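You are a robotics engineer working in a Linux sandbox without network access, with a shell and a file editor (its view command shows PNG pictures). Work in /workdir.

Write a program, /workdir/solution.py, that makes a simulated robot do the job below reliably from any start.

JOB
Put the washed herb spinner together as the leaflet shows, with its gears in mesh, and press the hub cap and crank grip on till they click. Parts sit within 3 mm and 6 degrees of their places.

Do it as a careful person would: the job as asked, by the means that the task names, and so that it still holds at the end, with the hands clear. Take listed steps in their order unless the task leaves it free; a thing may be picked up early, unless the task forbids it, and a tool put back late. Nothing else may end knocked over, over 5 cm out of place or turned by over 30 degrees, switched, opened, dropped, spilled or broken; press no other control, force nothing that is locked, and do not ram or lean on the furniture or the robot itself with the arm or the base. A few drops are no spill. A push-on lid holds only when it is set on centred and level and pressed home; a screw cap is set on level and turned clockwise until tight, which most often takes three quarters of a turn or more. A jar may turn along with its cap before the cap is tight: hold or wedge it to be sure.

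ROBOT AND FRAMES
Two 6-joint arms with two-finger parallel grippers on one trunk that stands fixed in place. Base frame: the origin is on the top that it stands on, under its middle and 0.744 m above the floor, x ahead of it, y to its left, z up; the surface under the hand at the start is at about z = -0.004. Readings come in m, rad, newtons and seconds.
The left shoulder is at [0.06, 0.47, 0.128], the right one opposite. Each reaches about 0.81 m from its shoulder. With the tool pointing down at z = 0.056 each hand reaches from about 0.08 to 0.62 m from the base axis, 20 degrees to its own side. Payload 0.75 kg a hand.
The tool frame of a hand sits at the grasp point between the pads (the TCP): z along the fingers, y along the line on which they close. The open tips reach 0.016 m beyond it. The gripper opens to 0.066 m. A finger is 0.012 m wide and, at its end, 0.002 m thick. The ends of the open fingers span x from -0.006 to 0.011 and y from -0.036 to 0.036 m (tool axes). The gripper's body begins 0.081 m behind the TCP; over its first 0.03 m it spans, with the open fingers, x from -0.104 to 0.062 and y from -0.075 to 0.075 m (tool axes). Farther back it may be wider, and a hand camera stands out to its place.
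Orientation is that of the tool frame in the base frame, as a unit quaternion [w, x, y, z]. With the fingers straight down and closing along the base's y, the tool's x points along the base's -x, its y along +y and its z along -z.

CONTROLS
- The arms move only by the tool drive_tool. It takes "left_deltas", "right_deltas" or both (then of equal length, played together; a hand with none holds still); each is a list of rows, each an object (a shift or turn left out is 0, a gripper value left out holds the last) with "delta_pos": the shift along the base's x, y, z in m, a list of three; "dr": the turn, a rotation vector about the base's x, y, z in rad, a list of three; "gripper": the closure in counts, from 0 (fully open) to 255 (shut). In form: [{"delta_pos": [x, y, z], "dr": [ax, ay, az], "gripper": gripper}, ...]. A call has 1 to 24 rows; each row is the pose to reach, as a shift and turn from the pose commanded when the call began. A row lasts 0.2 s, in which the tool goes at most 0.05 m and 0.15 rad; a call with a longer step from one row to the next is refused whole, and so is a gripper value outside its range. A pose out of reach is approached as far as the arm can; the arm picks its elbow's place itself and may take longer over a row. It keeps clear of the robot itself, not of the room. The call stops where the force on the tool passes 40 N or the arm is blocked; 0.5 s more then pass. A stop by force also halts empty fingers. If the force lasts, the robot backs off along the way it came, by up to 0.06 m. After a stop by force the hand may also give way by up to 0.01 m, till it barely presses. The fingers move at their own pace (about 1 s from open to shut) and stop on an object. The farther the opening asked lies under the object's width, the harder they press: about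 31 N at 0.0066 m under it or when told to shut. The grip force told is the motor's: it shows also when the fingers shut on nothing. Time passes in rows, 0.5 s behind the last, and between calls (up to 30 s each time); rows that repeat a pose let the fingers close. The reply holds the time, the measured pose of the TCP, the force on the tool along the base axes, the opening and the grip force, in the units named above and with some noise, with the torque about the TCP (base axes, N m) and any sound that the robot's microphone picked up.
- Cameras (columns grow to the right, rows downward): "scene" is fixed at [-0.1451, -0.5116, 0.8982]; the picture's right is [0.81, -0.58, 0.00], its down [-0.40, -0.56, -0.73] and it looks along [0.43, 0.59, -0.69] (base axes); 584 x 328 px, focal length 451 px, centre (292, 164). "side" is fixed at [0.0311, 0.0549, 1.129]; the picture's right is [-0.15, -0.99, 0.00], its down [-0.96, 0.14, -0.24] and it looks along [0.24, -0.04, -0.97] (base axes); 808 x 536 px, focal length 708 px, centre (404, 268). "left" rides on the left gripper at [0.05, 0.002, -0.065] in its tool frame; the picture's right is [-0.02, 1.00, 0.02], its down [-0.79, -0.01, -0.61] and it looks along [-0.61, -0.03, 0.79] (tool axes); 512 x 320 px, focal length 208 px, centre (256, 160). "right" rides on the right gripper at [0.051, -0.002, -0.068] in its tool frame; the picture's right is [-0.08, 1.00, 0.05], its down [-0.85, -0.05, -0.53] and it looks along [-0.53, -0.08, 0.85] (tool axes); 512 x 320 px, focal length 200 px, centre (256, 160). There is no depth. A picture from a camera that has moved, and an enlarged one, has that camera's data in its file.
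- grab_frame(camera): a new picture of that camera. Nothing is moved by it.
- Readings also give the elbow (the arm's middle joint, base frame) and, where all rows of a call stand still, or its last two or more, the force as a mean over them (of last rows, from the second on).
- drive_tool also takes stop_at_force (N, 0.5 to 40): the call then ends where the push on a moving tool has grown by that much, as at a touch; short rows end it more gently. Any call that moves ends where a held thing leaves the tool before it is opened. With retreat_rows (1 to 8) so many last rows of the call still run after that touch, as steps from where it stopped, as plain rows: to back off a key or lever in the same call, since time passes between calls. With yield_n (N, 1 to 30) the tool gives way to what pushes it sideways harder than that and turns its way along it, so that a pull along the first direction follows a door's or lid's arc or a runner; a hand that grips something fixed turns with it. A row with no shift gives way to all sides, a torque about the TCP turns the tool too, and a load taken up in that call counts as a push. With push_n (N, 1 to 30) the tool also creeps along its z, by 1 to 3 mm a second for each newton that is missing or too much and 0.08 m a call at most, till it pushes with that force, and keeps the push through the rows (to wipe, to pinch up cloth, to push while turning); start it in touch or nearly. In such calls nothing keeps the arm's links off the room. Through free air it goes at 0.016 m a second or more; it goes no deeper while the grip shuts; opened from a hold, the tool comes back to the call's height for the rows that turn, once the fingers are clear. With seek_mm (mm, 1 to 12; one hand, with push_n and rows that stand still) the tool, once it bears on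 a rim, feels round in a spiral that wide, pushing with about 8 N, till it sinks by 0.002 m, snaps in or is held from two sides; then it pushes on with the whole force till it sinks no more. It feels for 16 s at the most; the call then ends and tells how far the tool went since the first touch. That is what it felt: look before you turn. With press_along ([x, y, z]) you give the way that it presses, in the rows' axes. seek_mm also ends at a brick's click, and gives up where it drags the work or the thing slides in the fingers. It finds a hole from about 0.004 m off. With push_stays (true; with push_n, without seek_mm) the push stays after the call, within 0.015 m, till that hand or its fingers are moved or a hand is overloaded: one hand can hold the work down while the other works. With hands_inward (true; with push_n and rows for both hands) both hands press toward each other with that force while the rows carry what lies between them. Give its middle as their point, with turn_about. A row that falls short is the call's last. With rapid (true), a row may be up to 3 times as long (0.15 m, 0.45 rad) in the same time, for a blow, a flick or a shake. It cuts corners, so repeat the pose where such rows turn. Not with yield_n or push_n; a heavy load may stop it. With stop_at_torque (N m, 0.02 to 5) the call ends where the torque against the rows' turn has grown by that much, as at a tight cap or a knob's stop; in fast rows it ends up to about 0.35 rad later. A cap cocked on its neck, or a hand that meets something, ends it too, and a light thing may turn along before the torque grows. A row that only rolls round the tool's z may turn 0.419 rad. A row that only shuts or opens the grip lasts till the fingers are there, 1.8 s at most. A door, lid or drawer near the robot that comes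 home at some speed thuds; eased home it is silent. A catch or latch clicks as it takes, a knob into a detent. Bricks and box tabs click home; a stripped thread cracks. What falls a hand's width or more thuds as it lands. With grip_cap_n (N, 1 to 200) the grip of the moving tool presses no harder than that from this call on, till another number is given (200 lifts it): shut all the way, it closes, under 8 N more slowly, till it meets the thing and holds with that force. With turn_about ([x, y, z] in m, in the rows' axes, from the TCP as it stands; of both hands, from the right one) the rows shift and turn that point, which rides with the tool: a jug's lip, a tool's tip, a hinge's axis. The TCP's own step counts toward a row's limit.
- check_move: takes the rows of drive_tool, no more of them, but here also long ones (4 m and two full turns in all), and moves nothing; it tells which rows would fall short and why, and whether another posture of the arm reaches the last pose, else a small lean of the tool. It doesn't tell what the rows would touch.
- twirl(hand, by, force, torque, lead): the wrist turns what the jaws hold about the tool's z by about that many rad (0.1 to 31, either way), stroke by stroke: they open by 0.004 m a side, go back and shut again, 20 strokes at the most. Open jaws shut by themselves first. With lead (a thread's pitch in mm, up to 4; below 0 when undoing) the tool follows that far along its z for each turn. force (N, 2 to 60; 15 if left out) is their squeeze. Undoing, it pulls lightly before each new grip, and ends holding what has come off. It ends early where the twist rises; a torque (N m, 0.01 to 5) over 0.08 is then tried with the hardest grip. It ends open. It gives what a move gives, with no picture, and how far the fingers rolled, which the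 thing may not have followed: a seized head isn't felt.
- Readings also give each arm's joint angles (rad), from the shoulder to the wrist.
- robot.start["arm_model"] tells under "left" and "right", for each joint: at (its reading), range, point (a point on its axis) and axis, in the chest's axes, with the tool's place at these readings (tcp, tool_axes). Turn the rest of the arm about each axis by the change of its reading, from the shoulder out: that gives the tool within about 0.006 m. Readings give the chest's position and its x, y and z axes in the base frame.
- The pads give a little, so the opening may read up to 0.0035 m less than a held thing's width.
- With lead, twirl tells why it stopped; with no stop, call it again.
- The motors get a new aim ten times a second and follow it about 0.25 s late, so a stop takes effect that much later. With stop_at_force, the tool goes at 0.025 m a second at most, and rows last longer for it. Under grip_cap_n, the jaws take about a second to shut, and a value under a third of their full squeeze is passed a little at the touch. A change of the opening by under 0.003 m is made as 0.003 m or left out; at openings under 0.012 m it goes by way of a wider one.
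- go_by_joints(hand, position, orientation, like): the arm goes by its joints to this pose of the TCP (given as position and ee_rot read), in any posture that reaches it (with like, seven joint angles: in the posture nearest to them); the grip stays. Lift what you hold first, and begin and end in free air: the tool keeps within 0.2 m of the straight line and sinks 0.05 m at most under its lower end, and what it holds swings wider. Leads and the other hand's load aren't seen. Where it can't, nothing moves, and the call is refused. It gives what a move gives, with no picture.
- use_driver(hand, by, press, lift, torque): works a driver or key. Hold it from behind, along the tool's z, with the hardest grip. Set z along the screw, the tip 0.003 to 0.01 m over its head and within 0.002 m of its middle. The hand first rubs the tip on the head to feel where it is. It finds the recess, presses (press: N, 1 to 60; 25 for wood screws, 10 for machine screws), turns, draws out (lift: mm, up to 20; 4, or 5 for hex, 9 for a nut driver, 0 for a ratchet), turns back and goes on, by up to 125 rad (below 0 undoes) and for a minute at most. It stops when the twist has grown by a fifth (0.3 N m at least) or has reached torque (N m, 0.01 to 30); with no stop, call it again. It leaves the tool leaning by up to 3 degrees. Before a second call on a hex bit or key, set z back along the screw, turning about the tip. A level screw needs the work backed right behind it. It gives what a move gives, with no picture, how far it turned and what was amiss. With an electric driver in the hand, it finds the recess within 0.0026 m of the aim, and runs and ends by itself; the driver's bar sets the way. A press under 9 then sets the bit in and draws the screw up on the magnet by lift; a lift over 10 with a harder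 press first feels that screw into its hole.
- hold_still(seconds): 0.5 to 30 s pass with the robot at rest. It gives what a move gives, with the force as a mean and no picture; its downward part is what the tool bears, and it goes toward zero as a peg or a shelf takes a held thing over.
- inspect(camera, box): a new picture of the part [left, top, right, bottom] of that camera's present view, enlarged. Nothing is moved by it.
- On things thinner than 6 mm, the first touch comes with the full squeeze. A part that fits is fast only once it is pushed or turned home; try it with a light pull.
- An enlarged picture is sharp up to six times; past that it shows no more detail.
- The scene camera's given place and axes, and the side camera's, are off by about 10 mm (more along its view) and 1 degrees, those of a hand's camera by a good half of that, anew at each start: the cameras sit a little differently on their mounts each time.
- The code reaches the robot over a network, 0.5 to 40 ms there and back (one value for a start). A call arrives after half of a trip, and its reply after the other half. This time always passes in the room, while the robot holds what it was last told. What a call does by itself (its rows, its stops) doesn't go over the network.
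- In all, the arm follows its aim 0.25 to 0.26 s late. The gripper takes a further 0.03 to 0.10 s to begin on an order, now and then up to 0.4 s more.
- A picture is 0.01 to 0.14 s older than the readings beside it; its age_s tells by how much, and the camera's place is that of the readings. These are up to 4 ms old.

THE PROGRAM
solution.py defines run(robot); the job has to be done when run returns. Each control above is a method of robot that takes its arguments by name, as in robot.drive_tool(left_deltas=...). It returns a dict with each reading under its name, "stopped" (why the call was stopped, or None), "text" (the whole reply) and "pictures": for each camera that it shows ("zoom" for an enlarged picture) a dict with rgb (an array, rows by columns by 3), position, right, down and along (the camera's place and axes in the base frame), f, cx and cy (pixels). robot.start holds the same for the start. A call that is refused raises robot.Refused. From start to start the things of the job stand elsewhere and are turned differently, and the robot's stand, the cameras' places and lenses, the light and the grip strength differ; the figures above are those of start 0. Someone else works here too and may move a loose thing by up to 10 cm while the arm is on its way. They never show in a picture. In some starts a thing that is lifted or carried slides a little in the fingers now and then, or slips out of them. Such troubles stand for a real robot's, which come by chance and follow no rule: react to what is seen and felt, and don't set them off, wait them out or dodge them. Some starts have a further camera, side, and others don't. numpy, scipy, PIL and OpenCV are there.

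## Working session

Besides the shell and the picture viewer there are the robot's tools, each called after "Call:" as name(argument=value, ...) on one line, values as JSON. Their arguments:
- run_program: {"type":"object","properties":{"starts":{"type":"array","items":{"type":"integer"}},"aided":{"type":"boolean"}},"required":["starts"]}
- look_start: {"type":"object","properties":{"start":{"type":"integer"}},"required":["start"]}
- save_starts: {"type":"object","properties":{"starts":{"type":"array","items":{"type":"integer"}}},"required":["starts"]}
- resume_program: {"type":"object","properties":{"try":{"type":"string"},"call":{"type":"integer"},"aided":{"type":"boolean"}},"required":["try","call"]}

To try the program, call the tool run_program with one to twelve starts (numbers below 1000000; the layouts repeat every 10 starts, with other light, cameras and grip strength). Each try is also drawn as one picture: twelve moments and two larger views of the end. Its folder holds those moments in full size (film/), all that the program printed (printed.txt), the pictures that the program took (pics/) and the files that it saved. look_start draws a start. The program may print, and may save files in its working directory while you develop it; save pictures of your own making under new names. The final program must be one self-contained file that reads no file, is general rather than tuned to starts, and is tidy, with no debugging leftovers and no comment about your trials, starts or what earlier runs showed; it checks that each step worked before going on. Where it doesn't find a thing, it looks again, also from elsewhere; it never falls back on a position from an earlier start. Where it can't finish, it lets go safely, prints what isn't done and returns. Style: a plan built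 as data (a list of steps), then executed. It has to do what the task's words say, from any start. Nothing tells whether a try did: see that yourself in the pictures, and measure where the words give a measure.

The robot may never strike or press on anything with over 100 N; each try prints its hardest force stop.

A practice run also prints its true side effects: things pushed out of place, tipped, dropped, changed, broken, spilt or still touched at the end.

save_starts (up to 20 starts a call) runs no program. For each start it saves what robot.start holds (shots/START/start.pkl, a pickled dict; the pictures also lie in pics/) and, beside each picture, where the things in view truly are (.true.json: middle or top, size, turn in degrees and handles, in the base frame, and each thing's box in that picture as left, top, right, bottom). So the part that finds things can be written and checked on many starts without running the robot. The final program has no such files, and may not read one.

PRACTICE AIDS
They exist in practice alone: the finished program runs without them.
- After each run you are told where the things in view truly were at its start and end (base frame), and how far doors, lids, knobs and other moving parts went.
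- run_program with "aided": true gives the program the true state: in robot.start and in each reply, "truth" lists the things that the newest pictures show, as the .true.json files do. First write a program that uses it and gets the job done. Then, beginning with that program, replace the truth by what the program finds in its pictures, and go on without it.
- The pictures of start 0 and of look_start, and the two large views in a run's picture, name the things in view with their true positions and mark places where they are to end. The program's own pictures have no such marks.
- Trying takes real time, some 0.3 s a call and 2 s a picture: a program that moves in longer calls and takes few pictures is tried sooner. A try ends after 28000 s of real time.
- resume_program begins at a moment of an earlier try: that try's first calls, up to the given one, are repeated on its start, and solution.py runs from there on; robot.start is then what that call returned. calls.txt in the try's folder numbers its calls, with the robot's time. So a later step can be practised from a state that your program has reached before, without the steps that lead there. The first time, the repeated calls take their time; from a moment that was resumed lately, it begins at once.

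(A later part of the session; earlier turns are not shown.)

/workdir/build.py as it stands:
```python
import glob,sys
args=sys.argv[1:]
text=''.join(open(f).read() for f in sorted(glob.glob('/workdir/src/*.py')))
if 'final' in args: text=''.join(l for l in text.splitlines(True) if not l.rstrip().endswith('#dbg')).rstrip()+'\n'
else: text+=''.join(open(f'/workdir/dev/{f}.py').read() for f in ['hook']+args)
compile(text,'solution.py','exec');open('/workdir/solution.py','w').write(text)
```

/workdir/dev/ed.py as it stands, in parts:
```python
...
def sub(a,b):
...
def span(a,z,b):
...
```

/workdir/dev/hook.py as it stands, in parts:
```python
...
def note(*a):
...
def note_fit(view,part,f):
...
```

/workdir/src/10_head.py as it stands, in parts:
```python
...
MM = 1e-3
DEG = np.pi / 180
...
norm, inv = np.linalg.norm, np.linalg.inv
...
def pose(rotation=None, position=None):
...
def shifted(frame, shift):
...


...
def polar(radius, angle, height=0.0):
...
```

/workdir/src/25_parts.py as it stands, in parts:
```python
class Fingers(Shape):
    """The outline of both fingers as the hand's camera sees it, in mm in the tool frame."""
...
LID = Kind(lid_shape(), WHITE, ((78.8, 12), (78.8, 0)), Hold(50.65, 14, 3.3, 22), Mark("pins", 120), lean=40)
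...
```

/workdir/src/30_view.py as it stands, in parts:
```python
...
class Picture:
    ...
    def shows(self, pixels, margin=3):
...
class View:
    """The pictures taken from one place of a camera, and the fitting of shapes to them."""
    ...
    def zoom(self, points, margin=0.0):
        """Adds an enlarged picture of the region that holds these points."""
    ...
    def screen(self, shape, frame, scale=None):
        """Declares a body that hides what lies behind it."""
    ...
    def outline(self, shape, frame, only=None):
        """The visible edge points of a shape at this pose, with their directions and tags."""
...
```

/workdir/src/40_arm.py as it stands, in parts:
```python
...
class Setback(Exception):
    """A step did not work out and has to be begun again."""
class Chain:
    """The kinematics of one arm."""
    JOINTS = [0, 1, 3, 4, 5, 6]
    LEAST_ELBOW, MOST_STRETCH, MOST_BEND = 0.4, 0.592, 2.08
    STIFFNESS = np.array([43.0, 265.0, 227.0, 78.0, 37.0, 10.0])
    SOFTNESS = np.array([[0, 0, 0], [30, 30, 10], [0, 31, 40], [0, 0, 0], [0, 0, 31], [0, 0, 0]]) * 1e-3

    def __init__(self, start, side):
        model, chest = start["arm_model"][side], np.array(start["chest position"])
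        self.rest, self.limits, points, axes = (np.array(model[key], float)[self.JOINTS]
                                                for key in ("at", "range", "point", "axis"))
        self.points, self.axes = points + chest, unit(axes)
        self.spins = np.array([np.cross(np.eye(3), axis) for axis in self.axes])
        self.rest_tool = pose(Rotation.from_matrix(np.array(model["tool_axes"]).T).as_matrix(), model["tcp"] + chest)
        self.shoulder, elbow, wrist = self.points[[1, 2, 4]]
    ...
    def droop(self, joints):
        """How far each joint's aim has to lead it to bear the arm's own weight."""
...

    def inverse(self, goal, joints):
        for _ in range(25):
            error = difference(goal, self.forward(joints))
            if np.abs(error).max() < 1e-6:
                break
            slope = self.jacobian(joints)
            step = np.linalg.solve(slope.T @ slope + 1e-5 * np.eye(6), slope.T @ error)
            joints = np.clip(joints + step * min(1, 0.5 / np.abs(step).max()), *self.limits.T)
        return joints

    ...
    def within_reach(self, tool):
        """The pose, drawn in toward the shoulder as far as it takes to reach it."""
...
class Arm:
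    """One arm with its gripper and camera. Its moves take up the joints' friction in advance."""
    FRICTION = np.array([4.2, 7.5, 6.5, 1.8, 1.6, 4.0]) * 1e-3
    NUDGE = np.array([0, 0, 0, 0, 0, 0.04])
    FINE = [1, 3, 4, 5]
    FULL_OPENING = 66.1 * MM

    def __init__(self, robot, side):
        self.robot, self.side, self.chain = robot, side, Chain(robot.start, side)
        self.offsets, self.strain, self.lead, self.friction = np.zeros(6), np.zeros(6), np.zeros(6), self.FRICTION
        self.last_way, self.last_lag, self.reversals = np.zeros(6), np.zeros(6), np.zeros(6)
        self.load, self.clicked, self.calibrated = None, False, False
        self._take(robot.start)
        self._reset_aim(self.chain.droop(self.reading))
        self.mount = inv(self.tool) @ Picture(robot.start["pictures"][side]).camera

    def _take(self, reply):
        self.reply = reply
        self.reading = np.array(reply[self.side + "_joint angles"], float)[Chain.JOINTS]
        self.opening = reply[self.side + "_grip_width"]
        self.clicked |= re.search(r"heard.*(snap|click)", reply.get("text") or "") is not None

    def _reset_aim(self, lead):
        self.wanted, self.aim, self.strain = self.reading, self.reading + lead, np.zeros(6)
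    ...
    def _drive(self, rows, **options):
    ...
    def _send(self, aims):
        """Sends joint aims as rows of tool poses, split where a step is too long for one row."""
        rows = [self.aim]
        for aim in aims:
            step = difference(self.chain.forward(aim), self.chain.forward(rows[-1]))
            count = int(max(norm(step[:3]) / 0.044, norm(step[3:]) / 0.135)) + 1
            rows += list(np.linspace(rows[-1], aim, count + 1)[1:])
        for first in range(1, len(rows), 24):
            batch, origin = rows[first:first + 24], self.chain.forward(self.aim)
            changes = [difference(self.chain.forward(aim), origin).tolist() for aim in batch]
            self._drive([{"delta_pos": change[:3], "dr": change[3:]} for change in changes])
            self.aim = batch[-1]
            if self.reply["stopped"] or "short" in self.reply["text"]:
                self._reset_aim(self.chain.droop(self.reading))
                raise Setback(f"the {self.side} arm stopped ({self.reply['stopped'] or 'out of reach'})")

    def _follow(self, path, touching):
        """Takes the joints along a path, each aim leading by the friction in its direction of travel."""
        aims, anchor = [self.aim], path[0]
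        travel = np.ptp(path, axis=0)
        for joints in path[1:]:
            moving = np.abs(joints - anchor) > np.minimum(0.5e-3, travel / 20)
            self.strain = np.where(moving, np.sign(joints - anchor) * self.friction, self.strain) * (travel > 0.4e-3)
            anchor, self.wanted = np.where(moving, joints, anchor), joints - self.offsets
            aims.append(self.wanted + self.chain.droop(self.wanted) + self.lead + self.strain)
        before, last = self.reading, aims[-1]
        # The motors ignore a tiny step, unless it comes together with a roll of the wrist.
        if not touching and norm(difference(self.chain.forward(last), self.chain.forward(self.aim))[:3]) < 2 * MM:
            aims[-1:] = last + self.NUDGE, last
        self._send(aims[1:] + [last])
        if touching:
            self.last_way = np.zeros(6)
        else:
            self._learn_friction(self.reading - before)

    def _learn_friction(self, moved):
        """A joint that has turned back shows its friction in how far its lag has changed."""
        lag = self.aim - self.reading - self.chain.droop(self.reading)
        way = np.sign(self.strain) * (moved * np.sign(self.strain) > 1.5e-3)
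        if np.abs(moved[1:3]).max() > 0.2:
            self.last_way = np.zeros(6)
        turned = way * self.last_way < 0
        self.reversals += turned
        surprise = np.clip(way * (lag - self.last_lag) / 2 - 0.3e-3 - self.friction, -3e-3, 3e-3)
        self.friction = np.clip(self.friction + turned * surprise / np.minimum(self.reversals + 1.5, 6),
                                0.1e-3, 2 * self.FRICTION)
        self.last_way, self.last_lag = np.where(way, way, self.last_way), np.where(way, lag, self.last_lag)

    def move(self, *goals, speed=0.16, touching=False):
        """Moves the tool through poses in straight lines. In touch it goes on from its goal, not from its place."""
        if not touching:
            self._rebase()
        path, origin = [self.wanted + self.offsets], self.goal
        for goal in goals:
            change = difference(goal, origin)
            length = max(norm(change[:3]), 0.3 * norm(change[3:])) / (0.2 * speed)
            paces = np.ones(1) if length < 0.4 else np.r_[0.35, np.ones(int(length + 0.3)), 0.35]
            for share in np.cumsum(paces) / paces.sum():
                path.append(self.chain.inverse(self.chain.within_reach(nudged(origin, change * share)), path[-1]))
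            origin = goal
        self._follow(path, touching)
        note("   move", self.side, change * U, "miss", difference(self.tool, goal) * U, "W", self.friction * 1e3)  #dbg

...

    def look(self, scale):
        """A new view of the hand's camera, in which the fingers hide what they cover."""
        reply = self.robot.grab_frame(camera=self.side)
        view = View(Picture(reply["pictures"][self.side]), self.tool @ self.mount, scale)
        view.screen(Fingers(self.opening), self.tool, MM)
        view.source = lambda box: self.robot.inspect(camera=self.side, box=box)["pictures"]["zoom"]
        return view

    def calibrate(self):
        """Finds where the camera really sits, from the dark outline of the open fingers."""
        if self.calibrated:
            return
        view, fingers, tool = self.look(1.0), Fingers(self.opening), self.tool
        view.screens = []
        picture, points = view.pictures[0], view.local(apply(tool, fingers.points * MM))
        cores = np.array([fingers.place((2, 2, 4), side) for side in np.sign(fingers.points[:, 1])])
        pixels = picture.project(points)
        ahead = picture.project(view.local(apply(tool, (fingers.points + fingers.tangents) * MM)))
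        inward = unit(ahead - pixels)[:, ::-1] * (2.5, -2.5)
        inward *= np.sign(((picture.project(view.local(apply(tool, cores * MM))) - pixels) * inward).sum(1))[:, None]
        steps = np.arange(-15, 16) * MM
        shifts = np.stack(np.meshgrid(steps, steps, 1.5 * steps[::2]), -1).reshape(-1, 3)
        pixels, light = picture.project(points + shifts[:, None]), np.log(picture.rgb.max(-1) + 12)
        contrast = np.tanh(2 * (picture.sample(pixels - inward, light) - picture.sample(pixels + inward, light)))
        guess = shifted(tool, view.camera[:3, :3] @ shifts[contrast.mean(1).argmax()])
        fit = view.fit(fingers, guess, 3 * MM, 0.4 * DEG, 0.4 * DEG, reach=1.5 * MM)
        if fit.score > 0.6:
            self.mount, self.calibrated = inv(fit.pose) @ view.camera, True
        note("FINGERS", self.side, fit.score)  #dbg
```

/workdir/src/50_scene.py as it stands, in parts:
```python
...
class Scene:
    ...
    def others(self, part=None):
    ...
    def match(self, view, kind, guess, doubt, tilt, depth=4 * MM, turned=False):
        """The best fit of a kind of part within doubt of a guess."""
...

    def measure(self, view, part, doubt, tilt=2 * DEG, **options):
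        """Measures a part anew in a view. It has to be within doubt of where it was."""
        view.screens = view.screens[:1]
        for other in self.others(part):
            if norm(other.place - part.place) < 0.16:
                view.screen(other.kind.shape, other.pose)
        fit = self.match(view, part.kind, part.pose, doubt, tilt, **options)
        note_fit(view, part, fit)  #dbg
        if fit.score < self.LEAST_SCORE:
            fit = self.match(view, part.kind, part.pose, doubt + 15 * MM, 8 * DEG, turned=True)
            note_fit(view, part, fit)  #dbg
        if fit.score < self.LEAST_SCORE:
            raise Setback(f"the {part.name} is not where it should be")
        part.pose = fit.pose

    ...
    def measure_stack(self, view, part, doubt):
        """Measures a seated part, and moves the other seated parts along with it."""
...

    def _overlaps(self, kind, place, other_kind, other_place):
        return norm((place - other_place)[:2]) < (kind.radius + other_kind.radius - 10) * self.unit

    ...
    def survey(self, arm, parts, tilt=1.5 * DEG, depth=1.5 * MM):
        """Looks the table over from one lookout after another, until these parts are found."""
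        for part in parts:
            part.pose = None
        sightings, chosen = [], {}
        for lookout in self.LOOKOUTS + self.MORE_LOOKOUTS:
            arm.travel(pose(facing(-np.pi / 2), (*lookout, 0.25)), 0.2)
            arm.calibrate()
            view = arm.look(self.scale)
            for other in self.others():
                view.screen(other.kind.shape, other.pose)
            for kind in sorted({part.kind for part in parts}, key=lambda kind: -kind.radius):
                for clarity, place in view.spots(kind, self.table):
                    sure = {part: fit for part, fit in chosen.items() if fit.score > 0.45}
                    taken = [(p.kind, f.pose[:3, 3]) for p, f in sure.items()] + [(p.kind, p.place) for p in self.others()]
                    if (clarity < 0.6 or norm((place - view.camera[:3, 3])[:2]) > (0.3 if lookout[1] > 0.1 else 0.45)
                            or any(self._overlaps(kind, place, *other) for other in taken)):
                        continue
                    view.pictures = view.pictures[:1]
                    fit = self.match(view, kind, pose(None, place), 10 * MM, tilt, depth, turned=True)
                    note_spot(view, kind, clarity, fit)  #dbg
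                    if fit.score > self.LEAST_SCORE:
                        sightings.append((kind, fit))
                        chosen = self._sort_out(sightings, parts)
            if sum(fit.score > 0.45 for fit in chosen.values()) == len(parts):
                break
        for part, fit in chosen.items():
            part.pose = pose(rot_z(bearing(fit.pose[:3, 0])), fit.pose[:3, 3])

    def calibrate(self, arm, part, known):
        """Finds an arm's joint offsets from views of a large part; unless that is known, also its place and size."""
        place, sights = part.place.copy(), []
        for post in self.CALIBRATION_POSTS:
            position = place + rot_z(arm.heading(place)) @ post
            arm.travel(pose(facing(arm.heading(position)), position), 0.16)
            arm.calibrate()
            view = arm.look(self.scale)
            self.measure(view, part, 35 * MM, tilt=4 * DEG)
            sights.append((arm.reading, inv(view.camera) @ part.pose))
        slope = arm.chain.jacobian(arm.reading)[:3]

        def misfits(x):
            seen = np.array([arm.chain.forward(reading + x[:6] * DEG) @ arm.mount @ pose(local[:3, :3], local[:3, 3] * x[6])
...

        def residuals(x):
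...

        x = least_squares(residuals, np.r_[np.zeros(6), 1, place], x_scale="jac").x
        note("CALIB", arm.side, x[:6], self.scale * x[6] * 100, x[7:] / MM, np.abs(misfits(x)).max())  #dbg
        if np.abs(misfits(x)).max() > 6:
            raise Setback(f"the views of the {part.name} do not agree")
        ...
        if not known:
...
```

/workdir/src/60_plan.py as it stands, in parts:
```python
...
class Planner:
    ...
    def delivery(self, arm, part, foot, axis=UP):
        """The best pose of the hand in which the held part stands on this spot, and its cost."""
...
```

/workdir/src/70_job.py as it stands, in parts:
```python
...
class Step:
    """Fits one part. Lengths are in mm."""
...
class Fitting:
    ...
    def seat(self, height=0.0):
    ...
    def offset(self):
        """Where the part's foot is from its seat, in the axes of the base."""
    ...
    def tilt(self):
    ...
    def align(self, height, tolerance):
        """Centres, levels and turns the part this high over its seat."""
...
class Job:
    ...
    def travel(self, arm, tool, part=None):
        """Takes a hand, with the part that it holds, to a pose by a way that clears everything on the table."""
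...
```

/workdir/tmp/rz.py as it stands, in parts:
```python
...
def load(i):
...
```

```bash
cd /workdir && cat src/70_job.py; cat dev/hook.py; cat dev/ed.py; cat dev/lg.py
```

```text
# ---------------------------------------------------------------- the plan

def onto_hexagon(part, shaft, _):
    """The turn that brings the pinion's bore in line with the shaft."""
    return wrap(shaft.yaw - part.yaw, 60 * DEG)


def between_teeth(part, pinion, toward):
    """The turn that brings an idler's teeth between the pinion's; toward is its pin's bearing from the pinion."""
    yaw = toward + np.pi + (np.pi - (pinion.yaw - toward) * PINION_TEETH) / IDLER_TEETH
    return wrap(yaw - part.yaw, 2 * np.pi / IDLER_TEETH)


@dataclass(frozen=True)
class Step:
    """Fits one part. Lengths are in mm."""
    part: str
    kind: Kind
    base: str  # the seated part by which its place is found
    seat: tuple  # where its foot ends, in the frame of the base
    gates: tuple  # (height over the seat, tolerance) of each place at which it has to thread in
    mate: str = None  # the part to which its turn is matched,
    phase: object = None  # and the rule for that
    drop: float = 0.0  # how far over its seat it is let go, for want of room for the fingers
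    clicks: bool = False


PLAN = [
    Step("basket", BASKET, "bowl", (0, 0, 9), ((75, 2.5), (12, 1.5)), drop=6),
    Step("drive plate", PLATE, "bowl", (0, 0, 65), ((19, 2.5), (6, 0.8))),
    Step("lid", LID, "bowl", (0, 0, 76), ((42, 1.5), (7, 0.7))),
    Step("pinion", PINION, "lid", (0, 0, 12), ((32.5, 0.8), (16.5, 0.6)), "drive plate", onto_hexagon),
    *(Step(f"idler {i + 1}", IDLER, "lid", tuple(polar(PIN_CIRCLE, i * 120 * DEG, 12)), ((15, 0.6),),
           "pinion", between_teeth) for i in range(3)),
    Step("crank wheel", WHEEL, "lid", (0, 0, 12), ((13, 0.7),)),
    Step("hub cap", CAP, "crank wheel", (0, 0, 24.5), ((8, 0.6),), clicks=True),
    Step("crank grip", GRIP, "crank wheel", (CRANK_ARM, 0, 27), ((17, 0.6),), clicks=True),
]


# ---------------------------------------------------------------- carrying it out

class Fitting:
    """Leads a held part onto its seat, measuring both after every move."""

    def __init__(self, job, step):
        self.job, self.step, self.arm, self.scene = job, step, job.fitter, job.scene
        self.part, self.base, self.mate = (job.scene.parts.get(name) for name in (step.part, step.base, step.mate))

    def seat(self, height=0.0):
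        return apply(self.base.pose, np.array(self.step.seat) * self.scene.unit + UP * height)

    @property
    def offset(self):
        """Where the part's foot is from its seat, in the axes of the base."""
        return (self.part.place - self.seat()) @ self.base.pose[:3, :3]

    @property
    def tilt(self):
        return swing(self.part.pose[:3, 2], self.base.pose[:3, 2])

    @property
    def turn(self):
        if self.mate is None:
            return 0.0
        return self.step.phase(self.part, self.mate, self.base.yaw + bearing(self.step.seat))

    def tool(self, height):
        """The pose of the hand in which the part is in line with its seat, this high over it."""
        axes = rot(self.base.pose[:3, 2] * self.turn) @ rot(self.tilt) @ self.part.pose[:3, :3]
        return pose(axes, self.seat(height)) @ inv(self.part.hand)

    def look(self, doubt=3 * MM):
        view = self.arm.look(self.scene.scale)
        self.scene.measure_held(view, self.arm, self.part)
        self.scene.measure_stack(view, self.base, doubt)
        note(" ERR", self.part.name, self.offset / MM, "tilt", self.tilt[:2] / DEG, "turn", self.turn / DEG, "up", self.arm.held_up / MM)  #dbg
        return view

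    def approach(self):
        """Brings the part over its seat; first to one side of it, if the mate has to be seen."""
        over = self.seat((self.step.gates[0][0] + 24) * MM)
        tool, cost = self.job.planner.delivery(self.arm, self.part, over)
        if np.isinf(cost):
            raise Setback(f"the seat of the {self.part.name} is out of reach")
        if self.mate is not None:
            tool = shifted(tool, tool[:3, 1] * 40 * MM + (self.mate.place - over) * (1, 1, 0))
        self.job.travel(self.arm, tool, self.part)
        view = self.look(15 * MM)
        if self.mate is not None:
            self.scene.measure(view, self.mate, 2 * MM, tilt=0.5 * DEG, depth=0.5 * MM, turned=True)
            self.arm.move(self.tool(self.offset[2]), speed=0.08)
            self.look(6 * MM)

    def align(self, height, tolerance):
        """Centres, levels and turns the part this high over its seat."""
        for count in range(14):
            miss = self.seat(height) - self.part.place
            patience = 1 + count / 8
            aside, upward, tilt = norm(self.offset[:2]), abs(miss[2]), norm(self.tilt)
            if aside > 3.5 * MM or upward > 5 * MM or tilt > 1.5 * DEG * patience:
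                spare = min(3 * MM + norm(miss) / 8, 8 * MM)
                self.arm.move(self.tool(height + spare), speed=0.05)
            elif aside > tolerance * patience or upward > 2 * MM or abs(self.turn) > 1.5 * DEG * patience:
                gain = 0.7 if aside < 1.5 * MM else 1.0
                self.arm.trim(self.part.place, miss * (gain, gain, upward > 1.2 * MM), self.turn)
            else:
                return
            self.look()
        raise Setback(f"the {self.part.name} does not come in line with its seat")

    def sink(self, height):
        """Lowers the part to this height, or until it bears on something. Tells whether it got there."""
        for count in range(16):
            left = self.offset[2] - height
            if left < 0.6 * MM or self.arm.held_up > 4 * MM and count:
                break
            shift = -self.base.pose[:3, 2] * np.clip(left, 2.5 * MM, (7 if count == 0 or height < 5 * MM else 14) * MM)
            if count == 0 or left < 4 * MM:
                self.arm.trim(self.part.place, shift, touching=count > 0)
            else:
                self.arm.move(shifted(self.arm.goal, shift), speed=0.025, touching=True)
            self.look()
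        return self.offset[2] < height + (3.5 if self.step.clicks else 1.8) * MM

    def wriggle(self):
        """Circles and twists the part a little, under the light push with which it came to a halt."""
        goal, pivot = self.arm.goal, pose(None, self.part.place)
        twist = (3 if self.part.kind.large else 9) * DEG
        path = [pivot @ pose(rot_z(twist * np.sin(angle / 2)), polar(2.2 * MM, angle)) @ inv(pivot) @ goal
                for angle in np.arange(12) * np.pi / 3]
        note("WRIGGLE")  #dbg
        self.arm.move(*path, goal, speed=0.1, touching=True)
        self.look()

    def lower(self):
        """Threads the part through each gate in turn. Tells whether it came down to its seat."""
        stops = [(height + 3) * MM for height, _ in self.step.gates] + [self.step.drop * MM]
        for (_, tolerance), start, stop in zip(self.step.gates, stops, stops[1:]):
            self.align(start, tolerance * MM)
            if not self.sink(stop):
                snap(self.part.place, 0.05)  #dbg
                self.wriggle()
                if not self.sink(stop):
                    return False
        return True

    def press(self):
        """Pushes harder and harder until the part clicks."""
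        pushed = 0
        while not self.arm.clicked and pushed < 32:
            self.arm.bear_down(4)
            pushed += 4
        self.arm.bear_down(-pushed)

    def run(self):
        self.arm.clicked = False
        for _ in range(3):
            self.approach()
            if self.lower():
                break
            self.arm.relax()
        else:
            raise Setback(f"the {self.part.name} does not go down onto its seat")
        if self.step.clicks:
            self.press()
            if not self.arm.clicked:
                raise Setback(f"the {self.part.name} did not click")
        self.job.release(self.arm, self.part, (5 if self.step.drop else 9) * MM)

    def check(self):
        """Looks from above whether the part sits in its place."""
        top = self.scene.columns([self.part, self.base])[:, 2].max()
        heading = self.arm.heading(self.seat())
        self.arm.travel(pose(facing(heading), (*self.seat()[:2], max(top + 35 * MM, 0.155))), 0.155)
        view = self.arm.look(self.scene.scale)
        self.scene.measure_stack(view, self.base, 10 * MM)
        self.part.pose = pose(self.part.pose[:3, :3], self.seat())
        self.scene.measure(view, self.part, 4 * MM, tilt=3 * DEG)
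        note("CHECK", self.part.name, self.offset / MM, "tilt", self.tilt[:2] / DEG); note_truth(self.part.kind)  #dbg
        self.part.seated = norm(self.offset[:2]) < 2 * MM and abs(self.offset[2]) < 2.5 * MM and norm(self.tilt) < 4 * DEG
        if not self.part.seated:
            raise Setback(f"the {self.part.name} is not seated")


class Job:
    ATTEMPTS = 4

    def __init__(self, robot, plan):
        self.plan = plan
        self.fitter, self.helper = Arm(robot, "left"), Arm(robot, "right")
        self.scene = Scene({plan[0].base: BOWL, **{step.part: step.kind for step in plan}})
        self.planner = None

    def park(self, arm):
        arm.travel(pose(facing(0), arm.chain.shoulder + (0.22, 0, 0.14)), 0.19)

    def travel(self, arm, tool, part=None):
        """Takes a hand, with the part that it holds, to a pose by a way that clears everything on the table."""
        arm.travel(tool, self.planner.safe_height(arm, tool, part))

    def find_bowl(self):
        """Finds the bowl, and by it the size of the parts, the height of the table and the fitting arm's errors."""
        bowl = self.scene.parts["bowl"]
        self.scene.survey(self.fitter, [bowl], tilt=4 * DEG, depth=8 * MM)
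        self.require(bowl)
        self.scene.calibrate(self.fitter, bowl, known=False)
        bowl.seated = True

    def find_parts(self):
        self.scene.survey(self.fitter, [part for part in self.scene.parts.values() if not part.seated])
        self.require(*self.scene.parts.values())
        self.planner = self.planner or Planner(self.scene)

    def calibrate_helper(self):
        self.park(self.fitter)
        self.scene.calibrate(self.helper, self.scene.parts["crank wheel"], known=True)
        self.park(self.helper)

    def bring_bowl(self):
        """Moves the bowl nearer, if it stands too far off for the hand to work upright over it."""
        bowl = self.scene.parts["bowl"]
        if norm((bowl.place - self.fitter.chain.shoulder)[:2]) > 0.515:
            self.pick(bowl, self.planner.grasp(bowl, [self.fitter], 30, lean_cost=3.0))
            self.set_down(self.fitter, bowl)

    @staticmethod
    def require(*parts):
        for part in parts:
            if part.pose is None:
                raise Setback(f"the {part.name} is nowhere to be seen")

    def pick(self, part, grasp):
        if np.isinf(grasp.cost):
            raise Setback(f"the {part.name} can't be got at")
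        arm, scene, planned = grasp.arm, self.scene, part.place.copy()
        note("PICK", part.name, arm.side, grasp.heading / DEG, grasp.lean / DEG, grasp.side, grasp.cost, planned / MM)  #dbg
        arm.grip(part.kind.hold.opening * MM)
        self.travel(arm, shifted(grasp.tool(part, scene.unit), UP * 65 * MM))
        scene.measure(arm.look(scene.scale), part, 20 * MM, turned=True)
        if norm(part.place - planned) > 18 * MM:
            raise Setback(f"the {part.name} has been moved")
        for height, speed in ((25, 0.08), (9, 0.04), (1, 0.025)):
            arm.move(shifted(grasp.tool(part, scene.unit), UP * height * MM), speed=speed)
            scene.measure(arm.look(scene.scale), part, 5 * MM)
        for _ in range(3):
            miss = grasp.tool(part, scene.unit)[:3, 3] - arm.tool[:3, 3]
            if norm(miss) < 1.3 * MM:
                break
            arm.trim(arm.tool[:3, 3], miss)
            scene.measure(arm.look(scene.scale), part, 3 * MM)
        arm.grip(0)
        note("  grip", arm.opening / MM, part.kind.hold.width * scene.scale)  #dbg
        if not max(0.7 * MM, part.kind.hold.width * scene.unit - 5 * MM) < arm.opening < (part.kind.hold.width + 4) * MM:
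            raise Setback(f"the fingers missed the {part.name}")
        arm.load, part.hand = part, inv(arm.tool) @ part.pose
        scene.measure_held(arm.look(scene.scale), arm, part, tilt=4 * DEG)
        arm.move(shifted(arm.tool, UP * 35 * MM), speed=0.06)
        scene.measure_held(arm.look(scene.scale), arm, part, tilt=4 * DEG)

    def release(self, arm, part, gap):
        arm.relax()
        arm.grip(arm.opening + gap)
        part.pose, arm.load = arm.tool @ part.hand, None
        arm.move(shifted(arm.tool, UP * 28 * MM), speed=0.04)

    def set_down(self, arm, part):
        """Stands the held part on a free spot of the table."""
        tool = self.planner.free_spot(arm, part, self.fitter)
        note("SET DOWN", part.name, tool[:3, 3] / MM, heading_of(tool) / DEG)  #dbg
        foot = (tool @ part.hand)[:3, 3]
        self.travel(arm, shifted(tool, UP * 25 * MM), part)
        self.scene.measure_held(arm.look(self.scene.scale), arm, part)
        tool = pose(rot(swing(part.pose[:3, 2], UP)) @ part.pose[:3, :3], foot) @ inv(part.hand)
        arm.move(shifted(tool, UP * 4 * MM), speed=0.05)
        for _ in range(6):
            arm.trim(part.place, -UP * 3 * MM, touching=True)
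            if arm.held_up > 3.5 * MM:
                break
        self.release(arm, part, 12 * MM)
        self.scene.measure(arm.look(self.scene.scale), part, 6 * MM)

    def fetch(self, part):
        """Gets a part into the fitting hand; by way of a handier spot, where it can't be taken as it lies."""
        self.require(part)
        grasp = self.planner.grasp(part, [self.fitter], part.kind.lean, lean_cost=3.0)
        if grasp.cost > 5 + 3 * part.kind.large:
            shift = self.planner.grasp(part, [self.fitter, self.helper], 40, lean_cost=1.0)
            if shift.cost < grasp.cost - 2:
                if shift.arm is self.helper:
                    self.park(self.fitter)
                self.pick(part, shift)
                self.set_down(shift.arm, part)
                if shift.arm is self.helper:
                    self.park(self.helper)
                grasp = self.planner.grasp(part, [self.fitter], part.kind.lean, lean_cost=3.0)
        self.pick(part, grasp)

    def fit(self, step):
        fitting = Fitting(self, step)
        self.fetch(fitting.part)
        fitting.run()
        fitting.check()

    def clear(self, arm):
        """Empties a hand without dropping anything, and takes it up and away."""
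        arm.relax()
        if arm.load is not None and arm.opening > 0.7 * MM:
            try:
                arm.move(shifted(arm.tool, UP * 10 * MM), speed=0.04)
                self.scene.measure_held(arm.look(self.scene.scale), arm, arm.load)
                self.set_down(arm, arm.load)
            except Setback as setback:
                note("SETBACK in clear", setback)  #dbg
                arm.relax()
        arm.load = None
        if arm.opening < 60 * MM:
            arm.grip(arm.opening + 8 * MM)
        if arm.tool[2, 3] < 0.19:
            arm.move(shifted(arm.tool, UP * (0.2 - arm.tool[2, 3])), speed=0.1)
        arm.grip(Arm.FULL_OPENING)

    def clear_hands(self):
        self.clear(self.helper)
        self.clear(self.fitter)
        self.park(self.helper)

    def attempt(self, task, *arguments):
        """Does a task. After a setback it looks at how things lie now, and begins the task again."""
        for count in range(self.ATTEMPTS):
            try:
                if count:
                    self.clear_hands()
                if count and self.planner:
                    self.find_parts()
                return task(*arguments)
            except Setback as setback:
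                note("SETBACK", setback); snap(self.fitter.tool[:3, 3] - UP * 0.04, 0.15)  #dbg
                reason = setback
        raise reason

    def run(self):
        try:
            for task in (self.clear_hands, self.find_bowl, self.find_parts, self.calibrate_helper, self.bring_bowl):
                self.attempt(task)
            for step in self.plan:
                self.attempt(self.fit, step)
            note("ALL DONE")  #dbg
        except Setback as setback:
            print("Not fitted:", ", ".join(s.part for s in self.plan if not self.scene.parts[s.part].seated), "-", setback)
        self.clear_hands()
        self.park(self.fitter)


def run(robot):
    Job(robot, PLAN).run()


import pickle,time
np.set_printoptions(precision=2,suppress=True,linewidth=200)
U=np.r_[[1e3]*3,[57.3]*3]
TK={'spinner bowl':BOWL,'spinner basket':BASKET,'drive plate':PLATE,'spinner lid':LID,'pinion gear':PINION,'idler gear':IDLER,'crank wheel':WHEEL,'hub cap':CAP,'crank grip':GRIP}
KN=dict(zip(TK.values(),'bowl basket plate lid pinion idler wheel cap grip'.split()));NK={v:k for k,v in KN.items()}
DBG=dict(n=0,robot=None,log=None,truth=None)
def note(*a):
    if DBG['log']: print(DBG['n'],*[round(float(x),2) if isinstance(x,float) else x for x in a],file=DBG['log'],flush=True)
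def note_reply(arm):
    if DBG['log']: pickle.dump(dict(n=DBG['n'],side=arm.side,aim=arm.aim,q=arm.reading,strain=arm.strain,wanted=arm.wanted,off=arm.offsets,F=arm.reply[arm.side+'_wrist_force'],w=arm.opening),DBG['views'])
    t=arm.reply['text'];odd=[l for l in t.split('\n') if l and not l.startswith(('left_','right_','chest','t:','left joints','right joints'))]
    if odd or arm.reply['stopped']: note('   TEXT',arm.reply['stopped'],' | '.join(odd)[:300])
def keep(tag,view,items):
    if DBG['log']:
        pickle.dump(dict(n=DBG['n'],tag=tag,pics=[p.n for p in view.pictures],camera=view.camera,scale=view.scale/MM,items=items,screens=[(getattr(s,'half',None) or next((KN[k] for k in KN if k.shape is s),None),b,c) for s,b,c in view.screens]),DBG['views']);DBG['views'].flush()
def note_fit(view,part,f):
    note('  see',part.name,f.score,f.count,{k:round(v,2) for k,v in f.scores.items() if k!='body'} or '','d',difference(f.pose,part.pose)*U,'z',f.pose[2,3]/MM,'tilt',f.pose[:2,2]/DEG,'yaw',round(bearing(f.pose[:3,0])/DEG,1));keep('see',view,[(KN[part.kind],f.pose)])
def note_spot(view,kind,c,f):
    d=[norm(f.pose[:2,3]-t['centre'][:2]) for t in (DBG['truth'] or [])+(DBG['truth0'] or []) if TK.get(t['name']) is kind]
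    note('  spot',KN[kind],c,f.score,f.count,'off',round(min(d+[9.999])/MM),f.pose[:3,3]/MM,f.pose[:2,2]/DEG,{k:round(v,2) for k,v in f.scores.items() if k!='body'} or '');keep('spot',view,[(KN[kind],f.pose)])
def snap(point,size=0.12,cams=('scene',)):
    r=DBG['robot']
    for c in cams:
        p=r.start['pictures'].get(c)
        if p is None: continue
        P=Picture(p);v=View(P,P.camera,1);v.source=lambda box:r.inspect(camera=c,box=box)['pictures']['zoom'];v.zoom(point,size);note('snap',c)
class Counted:
    def __init__(s,r): s.r=r;s.start=r.start;s.Refused=r.Refused;DBG.update(robot=s,log=open('log.txt','w'),views=open('views.pkl','wb'),truth=r.start.get('truth'),truth0=r.start.get('truth'))
    def __getattr__(s,k):
        def call(**a):
            x=getattr(s.r,k)(**a);DBG['n']+=1
            for c,p in (x.get('pictures') or {}).items():p['n']=DBG['n']
            if x.get('truth'):DBG['truth']=x['truth'];pickle.dump(dict(n=DBG['n'],truth=[t for t in x['truth'] if t['name'] in TK]),DBG['views'])
            return x
        return call
_pi=Picture.__init__
def _pj(s,d): _pi(s,d);s.n=d.get('n')
Picture.__init__=_pj
def tpose(t): return pose(rot_z(t['yaw']*DEG),[*t['centre'][:2],t['foot_top_z'][0]])
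def note_truth(kind):
    for t in DBG['truth'] or []:
        if TK.get(t['name']) is kind and t['foot_top_z'][1]>0.05: note('   truth',KN[kind],np.array(t['centre'][:2])/MM,np.array(t['foot_top_z'])/MM,t['yaw'],t.get('tilt'))
_run=run
def run(robot): _run(Counted(robot))
import glob
def sub(a,b):
    hits=[f for f in sorted(glob.glob('/workdir/src/*.py')) if a in open(f).read()];assert len(hits)==1,(hits,a)
    s=open(hits[0]).read();assert s.count(a)==1,('twice',a);open(hits[0],'w').write(s.replace(a,b))
def span(a,z,b):
    hits=[f for f in sorted(glob.glob('/workdir/src/*.py')) if a in open(f).read()];assert len(hits)==1,(hits,a)
    s=open(hits[0]).read();assert s.count(a)==1,('twice',a);i=s.index(a);j=s.index(z,i+1) if z else len(s);open(hits[0],'w').write(s[:i]+b+s[j:])
import sys,re,glob
d=sorted(glob.glob(f'/workdir/runs/*{sys.argv[1]}'))[-1];pat=sys.argv[2];lo,hi=(list(map(int,sys.argv[3:5]))+[99999])[:2] if len(sys.argv)>3 else (0,99999)
for l in open(d+'/log.txt'):
    if not l[:1].isdigit() or not lo<=int(l.split()[0])<=hi or not re.search(pat,l):continue
    l=re.sub(r'\[[^\]]*\]',lambda b:re.sub(r'-?\d+\.\d*',lambda m:('%.1f'%float(m.group())).replace('-0.0','0').replace('.0','') or '0',b.group()),l)
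    l=re.sub(r' +',' ',l).replace('[ ','[').replace(' ]',']').replace("'","");print(re.sub(r'F \[.*, (.*)\]',r'F\1',l).strip()[:200])
```

```bash
cd /workdir && cat dev/fr.py; cat dev/load.py; cat dev/sh.py; ls runs | tail -20; python dev/fr.py 016_start30 016_start32 016_start38 2>&1 | head -40
```

```text
exec(open('/workdir/dev/load.py').read())
c=Chain(pickle.load(open('/workdir/shots/0/start.pkl','rb')),'left');np.set_printoptions(precision=1);ims=[]
for name in sys.argv[1:]:
    R=Run(name);A=[a for a in R.arm if a['side']=='left'];old=name<'017'
    D=[((b if old else a)['aim']-a['q']-c.droop(a['q']),a['q']-p['q'],np.sign(a['strain']),c.droop(a['q']),a['q']) for p,a,b in zip(A,A[1:],A[2:])]
    lag,dq,sg,dr,q=(np.array(x) for x in zip(*D));lag*=1e3;dq*=1e3;dr*=1e3
    for j in (0,1,2,4):
        m=(sg[:,j]*dq[:,j]>3)&(abs(lag[:,j])<35);x=dr[m,max(j,1)];X=np.c_[np.ones(m.sum()),x,sg[m,j],sg[m,j]*abs(x)];w=np.linalg.lstsq(X,lag[m,j],rcond=None)[0]
        print(name,j,m.sum(),w.round(2).tolist(),'res',np.std(lag[m,j]-X@w).round(1))
        I=np.full((250,300,3),255,np.uint8);cv2.line(I,(0,125),(300,125),(200,200,200));I[:,0]=0;I[0]=0
        for xx,l,s,d in zip(x,lag[m,j],sg[m,j],dq[m,j]):cv2.circle(I,(int(abs(xx)*15),int(125-l*5)),2 if abs(d)<40 else 4,(255,0,0) if s>0 else (0,0,255),-1 if abs(d)<40 else 1)
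        ims.append(I)
mont(ims,4)
import glob,pickle,sys,time
for _f in sorted(glob.glob('/workdir/src/*.py')): exec(compile(open(_f).read(),_f,'exec'))
exec(open('/workdir/dev/hook.py').read())
SHAPES={n:k.shape for n,k in NK.items()}
def gam(I,g=0.65): return (255*(np.clip(I,0,255)/255.)**g).astype(np.uint8)
def mont(ims,cols,out='/workdir/tmp/a.png',k=1):
    h=max(i.shape[0] for i in ims);w=max(i.shape[1] for i in ims)
    M=np.zeros((h*-(-len(ims)//cols),w*cols,3),np.uint8)
    for j,i in enumerate(ims): M[j//cols*h:j//cols*h+i.shape[0],j%cols*w:j%cols*w+i.shape[1]]=i
    if k!=1:M=cv2.resize(M,None,fx=k,fy=k,interpolation=cv2.INTER_AREA)
    cv2.imwrite(out,M[...,::-1])
def over(v,items,i=-1):
    P=v.pictures[i];I=np.ascontiguousarray(gam(P.rgb))
    for S,T in items:
        for u,w in P.project(v.local(v.outline(S,T)[0])): 
            if abs(u)<3000 and abs(w)<3000: cv2.circle(I,(int(round(u)),int(round(w))),1,(255,0,255),-1)
    return I
import json,os
class Run:
    def __init__(s,name):
        s.d=sorted(glob.glob(f'/workdir/runs/*{name}'))[-1]
        fs=sorted((f for f in glob.glob(s.d+'/pics/*.png') if not os.path.basename(f).startswith('000')),key=lambda f:int(os.path.basename(f).split('_')[0]))
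        ns=[int(l.split()[0]) for l in open(s.d+'/calls.txt') if l[:1].isdigit() and ('grab_frame' in l or 'inspect' in l)]
        s.files=dict(zip(ns[len(ns)-len(fs):],fs));s.views=[];s.arm=[];s.truth=[]
        with open(s.d+'/views.pkl','rb') as f:
            while True:
                try:x=pickle.load(f);(s.views if 'pics' in x else s.truth if 'truth' in x else s.arm).append(x)
                except EOFError:break
    def data(s,n):
        f=s.files[n];j=json.load(open(f[:-3]+'json'));j['rgb']=cv2.imread(f)[...,::-1];return j
    def img(s,n): return gam(cv2.imread(s.files[n])[...,::-1])
    def view(s,x):
        ps=[Picture(s.data(int(str(p).split('_')[0]))) for p in x['pics']];v=View(ps[0],x['camera'],x['scale']);v.pictures=ps
        v.screens=[(SHAPES[k] if isinstance(k,str) else Fingers(2*(k or 0)*MM),b,c) for k,b,c in x['screens']];return v
    def show(s,n,kind=None,i=-1):
        x=[x for x in s.views if x['n']<=n and (kind is None or x['items'][0][0]==kind)][-1];return over(s.view(x),[(SHAPES[k],T) for k,T in x['items']],i)
exec(open('/workdir/dev/load.py').read())
ims=[];Rs={}
for a in sys.argv[1:]:
    if 'start' in a: R=Run(a);continue
    n,*r=a.split(':');n=int(n)
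    I=R.img(n) if not r else R.show(n,r[0] or None,int(r[1]) if len(r)>1 else -1)
    I=cv2.resize(I,(512,round(512*I.shape[0]/I.shape[1])),interpolation=cv2.INTER_AREA);cv2.putText(I,a,(3,14),0,0.5,(0,255,255));ims.append(I)
mont(ims,3 if len(ims)!=4 else 2,k=float(os.environ.get('K',0.8)))
009_start24
009_start25
009_start26
009_start27
009_start28
009_start29
010_start23
011_start23
012_start23
013_start23
014_start20
014_start22
014_start25
014_start28
015_start30
015_start32
015_start38
016_start30
016_start32
016_start38
016_start30 0 49 [-2.89, -0.18, 8.07, -0.27] res 2.3
016_start30 1 89 [3.74, 0.72, -0.46, 0.94] res 2.7
016_start30 2 86 [5.99, 0.99, -0.48, 0.95] res 2.7
016_start30 4 89 [2.65, -14.96, 1.93, -8.63] res 2.5
016_start32 0 56 [-0.73, -0.08, 5.22, -0.09] res 2.2
016_start32 1 111 [8.55, 0.95, -1.74, 1.08] res 2.7
016_start32 2 95 [-4.05, -0.09, 10.88, -0.36] res 3.7
016_start32 4 107 [0.08, -0.67, 2.13, -1.68] res 3.8
016_start38 0 50 [0.66, 0.08, 4.24, 0.09] res 2.6
016_start38 1 95 [6.51, 0.85, 1.5, 0.86] res 4.7
016_start38 2 95 [-1.25, 0.03, -2.43, 1.27] res 4.7
016_start38 4 96 [-4.4, -9.61, 1.53, 3.11] res 3.9
```

```bash
cd /workdir && cat > tmp/e1.py <<'EOF'
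exec(open('/workdir/dev/ed.py').read())
sub("[[0, 0, 0], [30, 30, 10], [0, 31, 40], [0, 0, 0], [0, 0, 31], [0, 0, 0]]) * 1e-3\n",
    "[[0, 0, 0], [54, 54, 18], [0, 43, 56], [0, 0, 0], [0, 0, 31], [0, 0, 0]]) * 1e-3\n"
    "    DRAG, DRAG_BY_LOAD = np.array([4.3, 0.6, 1.0, 1.8, 1.6, 4.0]) * 1e-3, np.array([0, 0.48, 0.55, 0, 0, 0])\n")
sub("    def inverse(self, goal, joints):", '''    def drag(self, joints):
        """How far each joint's aim has to lead it to overcome a middling friction, which grows with the load."""
        return self.DRAG + self.DRAG_BY_LOAD * np.abs(self.droop(joints))

    def inverse(self, goal, joints):''')
sub("    FRICTION = np.array([4.2, 7.5, 6.5, 1.8, 1.6, 4.0]) * 1e-3\n", "")
sub("np.zeros(6), np.zeros(6), np.zeros(6), self.FRICTION", "np.zeros(6), np.zeros(6), np.zeros(6), np.ones(6)")
sub('''            self._drive([{"delta_pos": change[:3], "dr": change[3:]} for change in changes])
            self.aim = batch[-1]
''','''            self.aim = batch[-1]
            self._drive([{"delta_pos": change[:3], "dr": change[3:]} for change in changes])
''')
sub('''            self.strain = np.where(moving, np.sign(joints - anchor) * self.friction, self.strain) * (travel > 0.4e-3)
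''','''            way = np.sign(np.where(moving, joints - anchor, self.strain)) * (travel > 0.4e-3)
            self.strain = way * self.friction * self.chain.drag(joints)
''')
span("        surprise = np.clip(way", "        self.last_way, self.last_lag = np.where", '''        surprise = np.clip((way * (lag - self.last_lag) / 2 - 0.3e-3) / self.chain.drag(self.joints) - self.friction,
                           -0.5, 0.5)
        self.friction = np.clip(self.friction + turned * surprise / np.minimum(self.reversals + 1.5, 8), 0.1, 2)
''')
sub('"W", self.friction * 1e3)', '"W", self.friction)')
sub('''        self.mount = inv(self.tool) @ Picture(robot.start["pictures"][side]).camera
''','''        self.picture = Picture(robot.start["pictures"][side])
        self.mount = inv(self.tool) @ self.picture.camera
''')
span("    def look(self, scale):", "    def calibrate(self):", '''    def view_from(self, tool, scale):
        """The camera's view from this pose of the hand, in which the fingers hide what they cover."""
        view = View(self.picture, tool @ self.mount, scale)
        view.screen(Fingers(self.opening), tool, MM)
        return view

    def look(self, scale):
        self.picture = Picture(self.robot.grab_frame(camera=self.side)["pictures"][self.side])
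        view = self.view_from(self.tool, scale)
        view.source = lambda box: self.robot.inspect(camera=self.side, box=box)["pictures"]["zoom"]
        return view

''')
sub('''        self.opening = reply[self.side + "_grip_width"]
''','''        self.opening = reply[self.side + "_grip_width"]
        if self.load is not None:
            self.load.pose = self.tool @ self.load.hand
''')
span("    def measure(self, view, part, doubt", "    def _overlaps", '''    def screen(self, view, part=None):
        """Lets the other parts hide what they cover in a view."""
        view.screens = view.screens[:1]
        for other in self.others(part):
            if part is None or norm(other.place - part.place) < 0.2:
                view.screen(other.kind.shape, other.pose)

    def put(self, part, new):
        """Gives a part a new pose. The seated parts move as one."""
        change = new @ inv(part.pose)
        for other in self.others():
            if other is part or other.seated and part.seated:
                other.pose = change @ other.pose

    def measure(self, view, part, doubt, tilt=2 * DEG, **options):
        """A part's pose as this view shows it. It has to be near where it was."""
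        self.screen(view, part)
        fit = self.match(view, part.kind, part.pose, doubt, tilt, **options)
        note_fit(view, part, fit)  #dbg
        if fit.score < self.LEAST_SCORE:
            fit = self.match(view, part.kind, part.pose, doubt + 15 * MM, 4 * tilt, turned=True)
            note_fit(view, part, fit)  #dbg
        if fit.score < self.LEAST_SCORE:
            raise Setback(f"the {part.name} is not where it should be")
        return fit.pose

    def locate(self, view, part, doubt, **options):
        self.put(part, self.measure(view, part, doubt, **options))

    def locate_held(self, view, arm, **options):
        self.locate(view, arm.load, 2 * MM, **options)
        arm.load.hand = inv(arm.tool) @ arm.load.pose

    def follow(self, view, part):
        """Keeps track of a standing part from one view to the next, by as much of it as shows."""
        self.screen(view, part)
        points = view.outline(part.kind.shape, part.pose)[0]
        if len(points) > 150:
            self.locate(view, part, 3 * MM, tilt=0.5 * DEG)
        elif len(points) > 25:
            view.zoom(points, 5 * MM)
            fit = view.fit(part.kind.shape, part.pose, (0.7 * MM, 0.7 * MM, 0.1 * MM), 0.02 * DEG, reach=2.5 * MM)
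            note_fit(view, part, fit)  #dbg
            if fit.score > self.LEAST_SCORE:
                self.put(part, fit.pose)

''')
sub('''            for other in self.others():
                view.screen(other.kind.shape, other.pose)
            for kind''','''            self.screen(view)
            for kind''')
sub("self.measure(view, part, 35 * MM, tilt=4 * DEG)", "self.locate(view, part, 35 * MM, tilt=4 * DEG)")
span("    def look(self, doubt=3 * MM):", "    def align(", '''    def look(self):
        view = self.arm.look(self.scene.scale)
        self.scene.locate_held(view, self.arm)
        self.scene.follow(view, self.base)
        note(" ERR", self.part.name, self.offset / MM, "tilt", self.tilt[:2] / DEG, "turn", self.turn / DEG, "up", self.arm.held_up / MM)  #dbg

    def lookout(self, tool):
        """The pose near this one from which the camera sees the base or the mate past the held part."""
        if self.mate is not None:
            return shifted(tool, tool[:3, 1] * 40 * MM + (self.mate.place - self.seat()) * (1, 1, 0))

        def worth(there):
            view = self.arm.view_from(there, self.scene.scale)
            for other in self.scene.others(self.base):
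                if other.seated or other is self.part:
                    view.screen(other.kind.shape, other.pose if other.seated else there @ other.hand)
            seen = len(view.outline(self.base.kind.shape, self.base.pose)[0])
            return min(seen, 200) - 0.6 * norm(there[:3, 3] - tool[:3, 3]) / MM

        return max((self.arm.chain.within_reach(shifted(tool, polar(radius * MM, angle)))
                    for radius in (0, 40, 70, 100, 130) for angle in np.arange(12 if radius else 1) * 30 * DEG), key=worth)

    def approach(self):
        """Brings the part over its seat, by way of a place from which that can be seen."""
        height = (self.step.gates[0][0] + 24) * MM
        tool, cost = self.job.planner.delivery(self.arm, self.part, self.seat(height))
        if np.isinf(cost):
            raise Setback(f"the seat of the {self.part.name} is out of reach")
        self.job.travel(self.arm, self.lookout(tool), self.part)
        view = self.arm.look(self.scene.scale)
        self.scene.locate_held(view, self.arm)
        self.scene.locate(view, self.base, 15 * MM, tilt=0.3 * DEG)
        note(" PEEK", self.offset / MM)  #dbg
        if self.mate is not None:
            self.mate.pose = self.scene.measure(view, self.mate, 2 * MM, tilt=0.5 * DEG, depth=0.5 * MM, turned=True)
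        if norm(self.offset[:2]) > 12 * MM:
            self.arm.move(self.tool(height - 6 * MM), speed=0.08)
            self.look()

''')
sub("self.scene.measure_stack(view, self.base, 10 * MM)", "self.scene.locate(view, self.base, 10 * MM)")
import re
s=open('/workdir/src/70_job.py').read()
s=re.sub(r'measure_held\((.*?), arm, (part|arm\.load)',r'locate_held(\1, arm',s)
s=s.replace('scene.measure(arm.look','scene.locate(arm.look').replace('self.scene.measure(view, self.part,','self.scene.locate(view, self.part,')
open('/workdir/src/70_job.py','w').write(s)
EOF
python tmp/e1.py && grep -n "measure\|locate" src/70_job.py | cut -c1-150; python dev/lg.py 016_start30 'CHECK|truth|CALIB|SETB'; python dev/lg.py 016_start32 'CHECK|truth|CALIB|SETB';  python dev/lg.py 016_start38 'CHECK|truth|CALIB|SETB'
```

```text
75:        self.scene.locate_held(view, self.arm)
103:        self.scene.locate_held(view, self.arm)
104:        self.scene.locate(view, self.base, 15 * MM, tilt=0.3 * DEG)
107:            self.mate.pose = self.scene.measure(view, self.mate, 2 * MM, tilt=0.5 * DEG, depth=0.5 * MM, turned=True)
194:        self.scene.locate(view, self.base, 10 * MM)
196:        self.scene.locate(view, self.part, 4 * MM, tilt=3 * DEG)
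257:        scene.locate(arm.look(scene.scale), part, 20 * MM, turned=True)
262:            scene.locate(arm.look(scene.scale), part, 5 * MM)
268:            scene.locate(arm.look(scene.scale), part, 3 * MM)
274:        scene.locate_held(arm.look(scene.scale), arm, tilt=4 * DEG)
276:        scene.locate_held(arm.look(scene.scale), arm, tilt=4 * DEG)
290:        self.scene.locate_held(arm.look(self.scene.scale), arm)
298:        self.scene.locate(arm.look(self.scene.scale), part, 6 * MM)
328:                self.scene.locate_held(arm.look(self.scene.scale), arm)
20 CALIB left [0.1 0 -0.2 -0.3 -0.1 5] 97.39 [382.2 182.5 -2.1] 1.77
78 CALIB right [0 0.2 -0.2 -0.7 0.1 -4.5] 97.18 [324.3 -18.1 -2.8] 5.27
166 CHECK basket [0.5 0.4 0.3] tilt [0 0.1]
166 truth basket [379 182] [5 65] -116.0 0
188 SETBACK the bowl is not where it should be
275 SETBACK the bowl is not where it should be
362 SETBACK the bowl is not where it should be
449 SETBACK the bowl is not where it should be
18 CALIB left [0.1 -0.4 0.6 -0.3 -1.8 0.3] 96.98 [452.5 157.6 0.2] 1.32
75 CALIB right [-0.4 0.6 -0.8 -0.2 1.4 -0.6] 96.99 [290.7 -41.5 -0.5] 4.96
155 CHECK basket [0.3 -0.6 0.2] tilt [0.2 0]
155 truth basket [449 159] [8 68] -103.0 0
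226 CHECK drive plate [-0.4 -0.1 0.3] tilt [0.3 0.3]
226 truth plate [448 159] [62 116] -109.0 0
250 SETBACK the bowl is not where it should be
328 SETBACK the bowl is not where it should be
403 SETBACK the bowl is not where it should be
485 SETBACK the bowl is not where it should be
20 CALIB left [0.2 0.8 -0.9 -0.4 3.4 2.4] 102.59 [384.9 131.1 -5.9] 1.04
69 CALIB right [-0.4 -1.3 1.7 2.6 -1 -4.6] 102.31 [261.5 -55.5 -4.9] 3.82
149 CHECK basket [-0.2 -0.6 0.2] tilt [0.1 0]
149 truth basket [396 137] [5 68] -120.0 0
174 SETBACK the bowl is not where it should be
253 SETBACK the bowl is not where it should be
329 SETBACK the bowl is not where it should be
405 SETBACK the bowl is not where it should be
```

```bash
cd /workdir && cat > tmp/e2.py <<'EOF'
exec(open('/workdir/dev/ed.py').read())
sub('Step("lid", LID, "bowl", (0, 0, 76), ((42, 1.5), (7, 0.7))),','Step("lid", LID, "drive plate", (0, 0, 11), ((42, 1.2), (24, 1.0), (7, 0.7))),')
sub("np.abs(misfits(x)).max())  #dbg","np.abs(misfits(x)).max(), misfits(x).round() if known else '')  #dbg")
sub("if np.abs(misfits(x)).max() > 6:","if np.abs(misfits(x)).max() > (10 if known else 6):")
EOF
python tmp/e2.py && python build.py
```

```text
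(no output)
```

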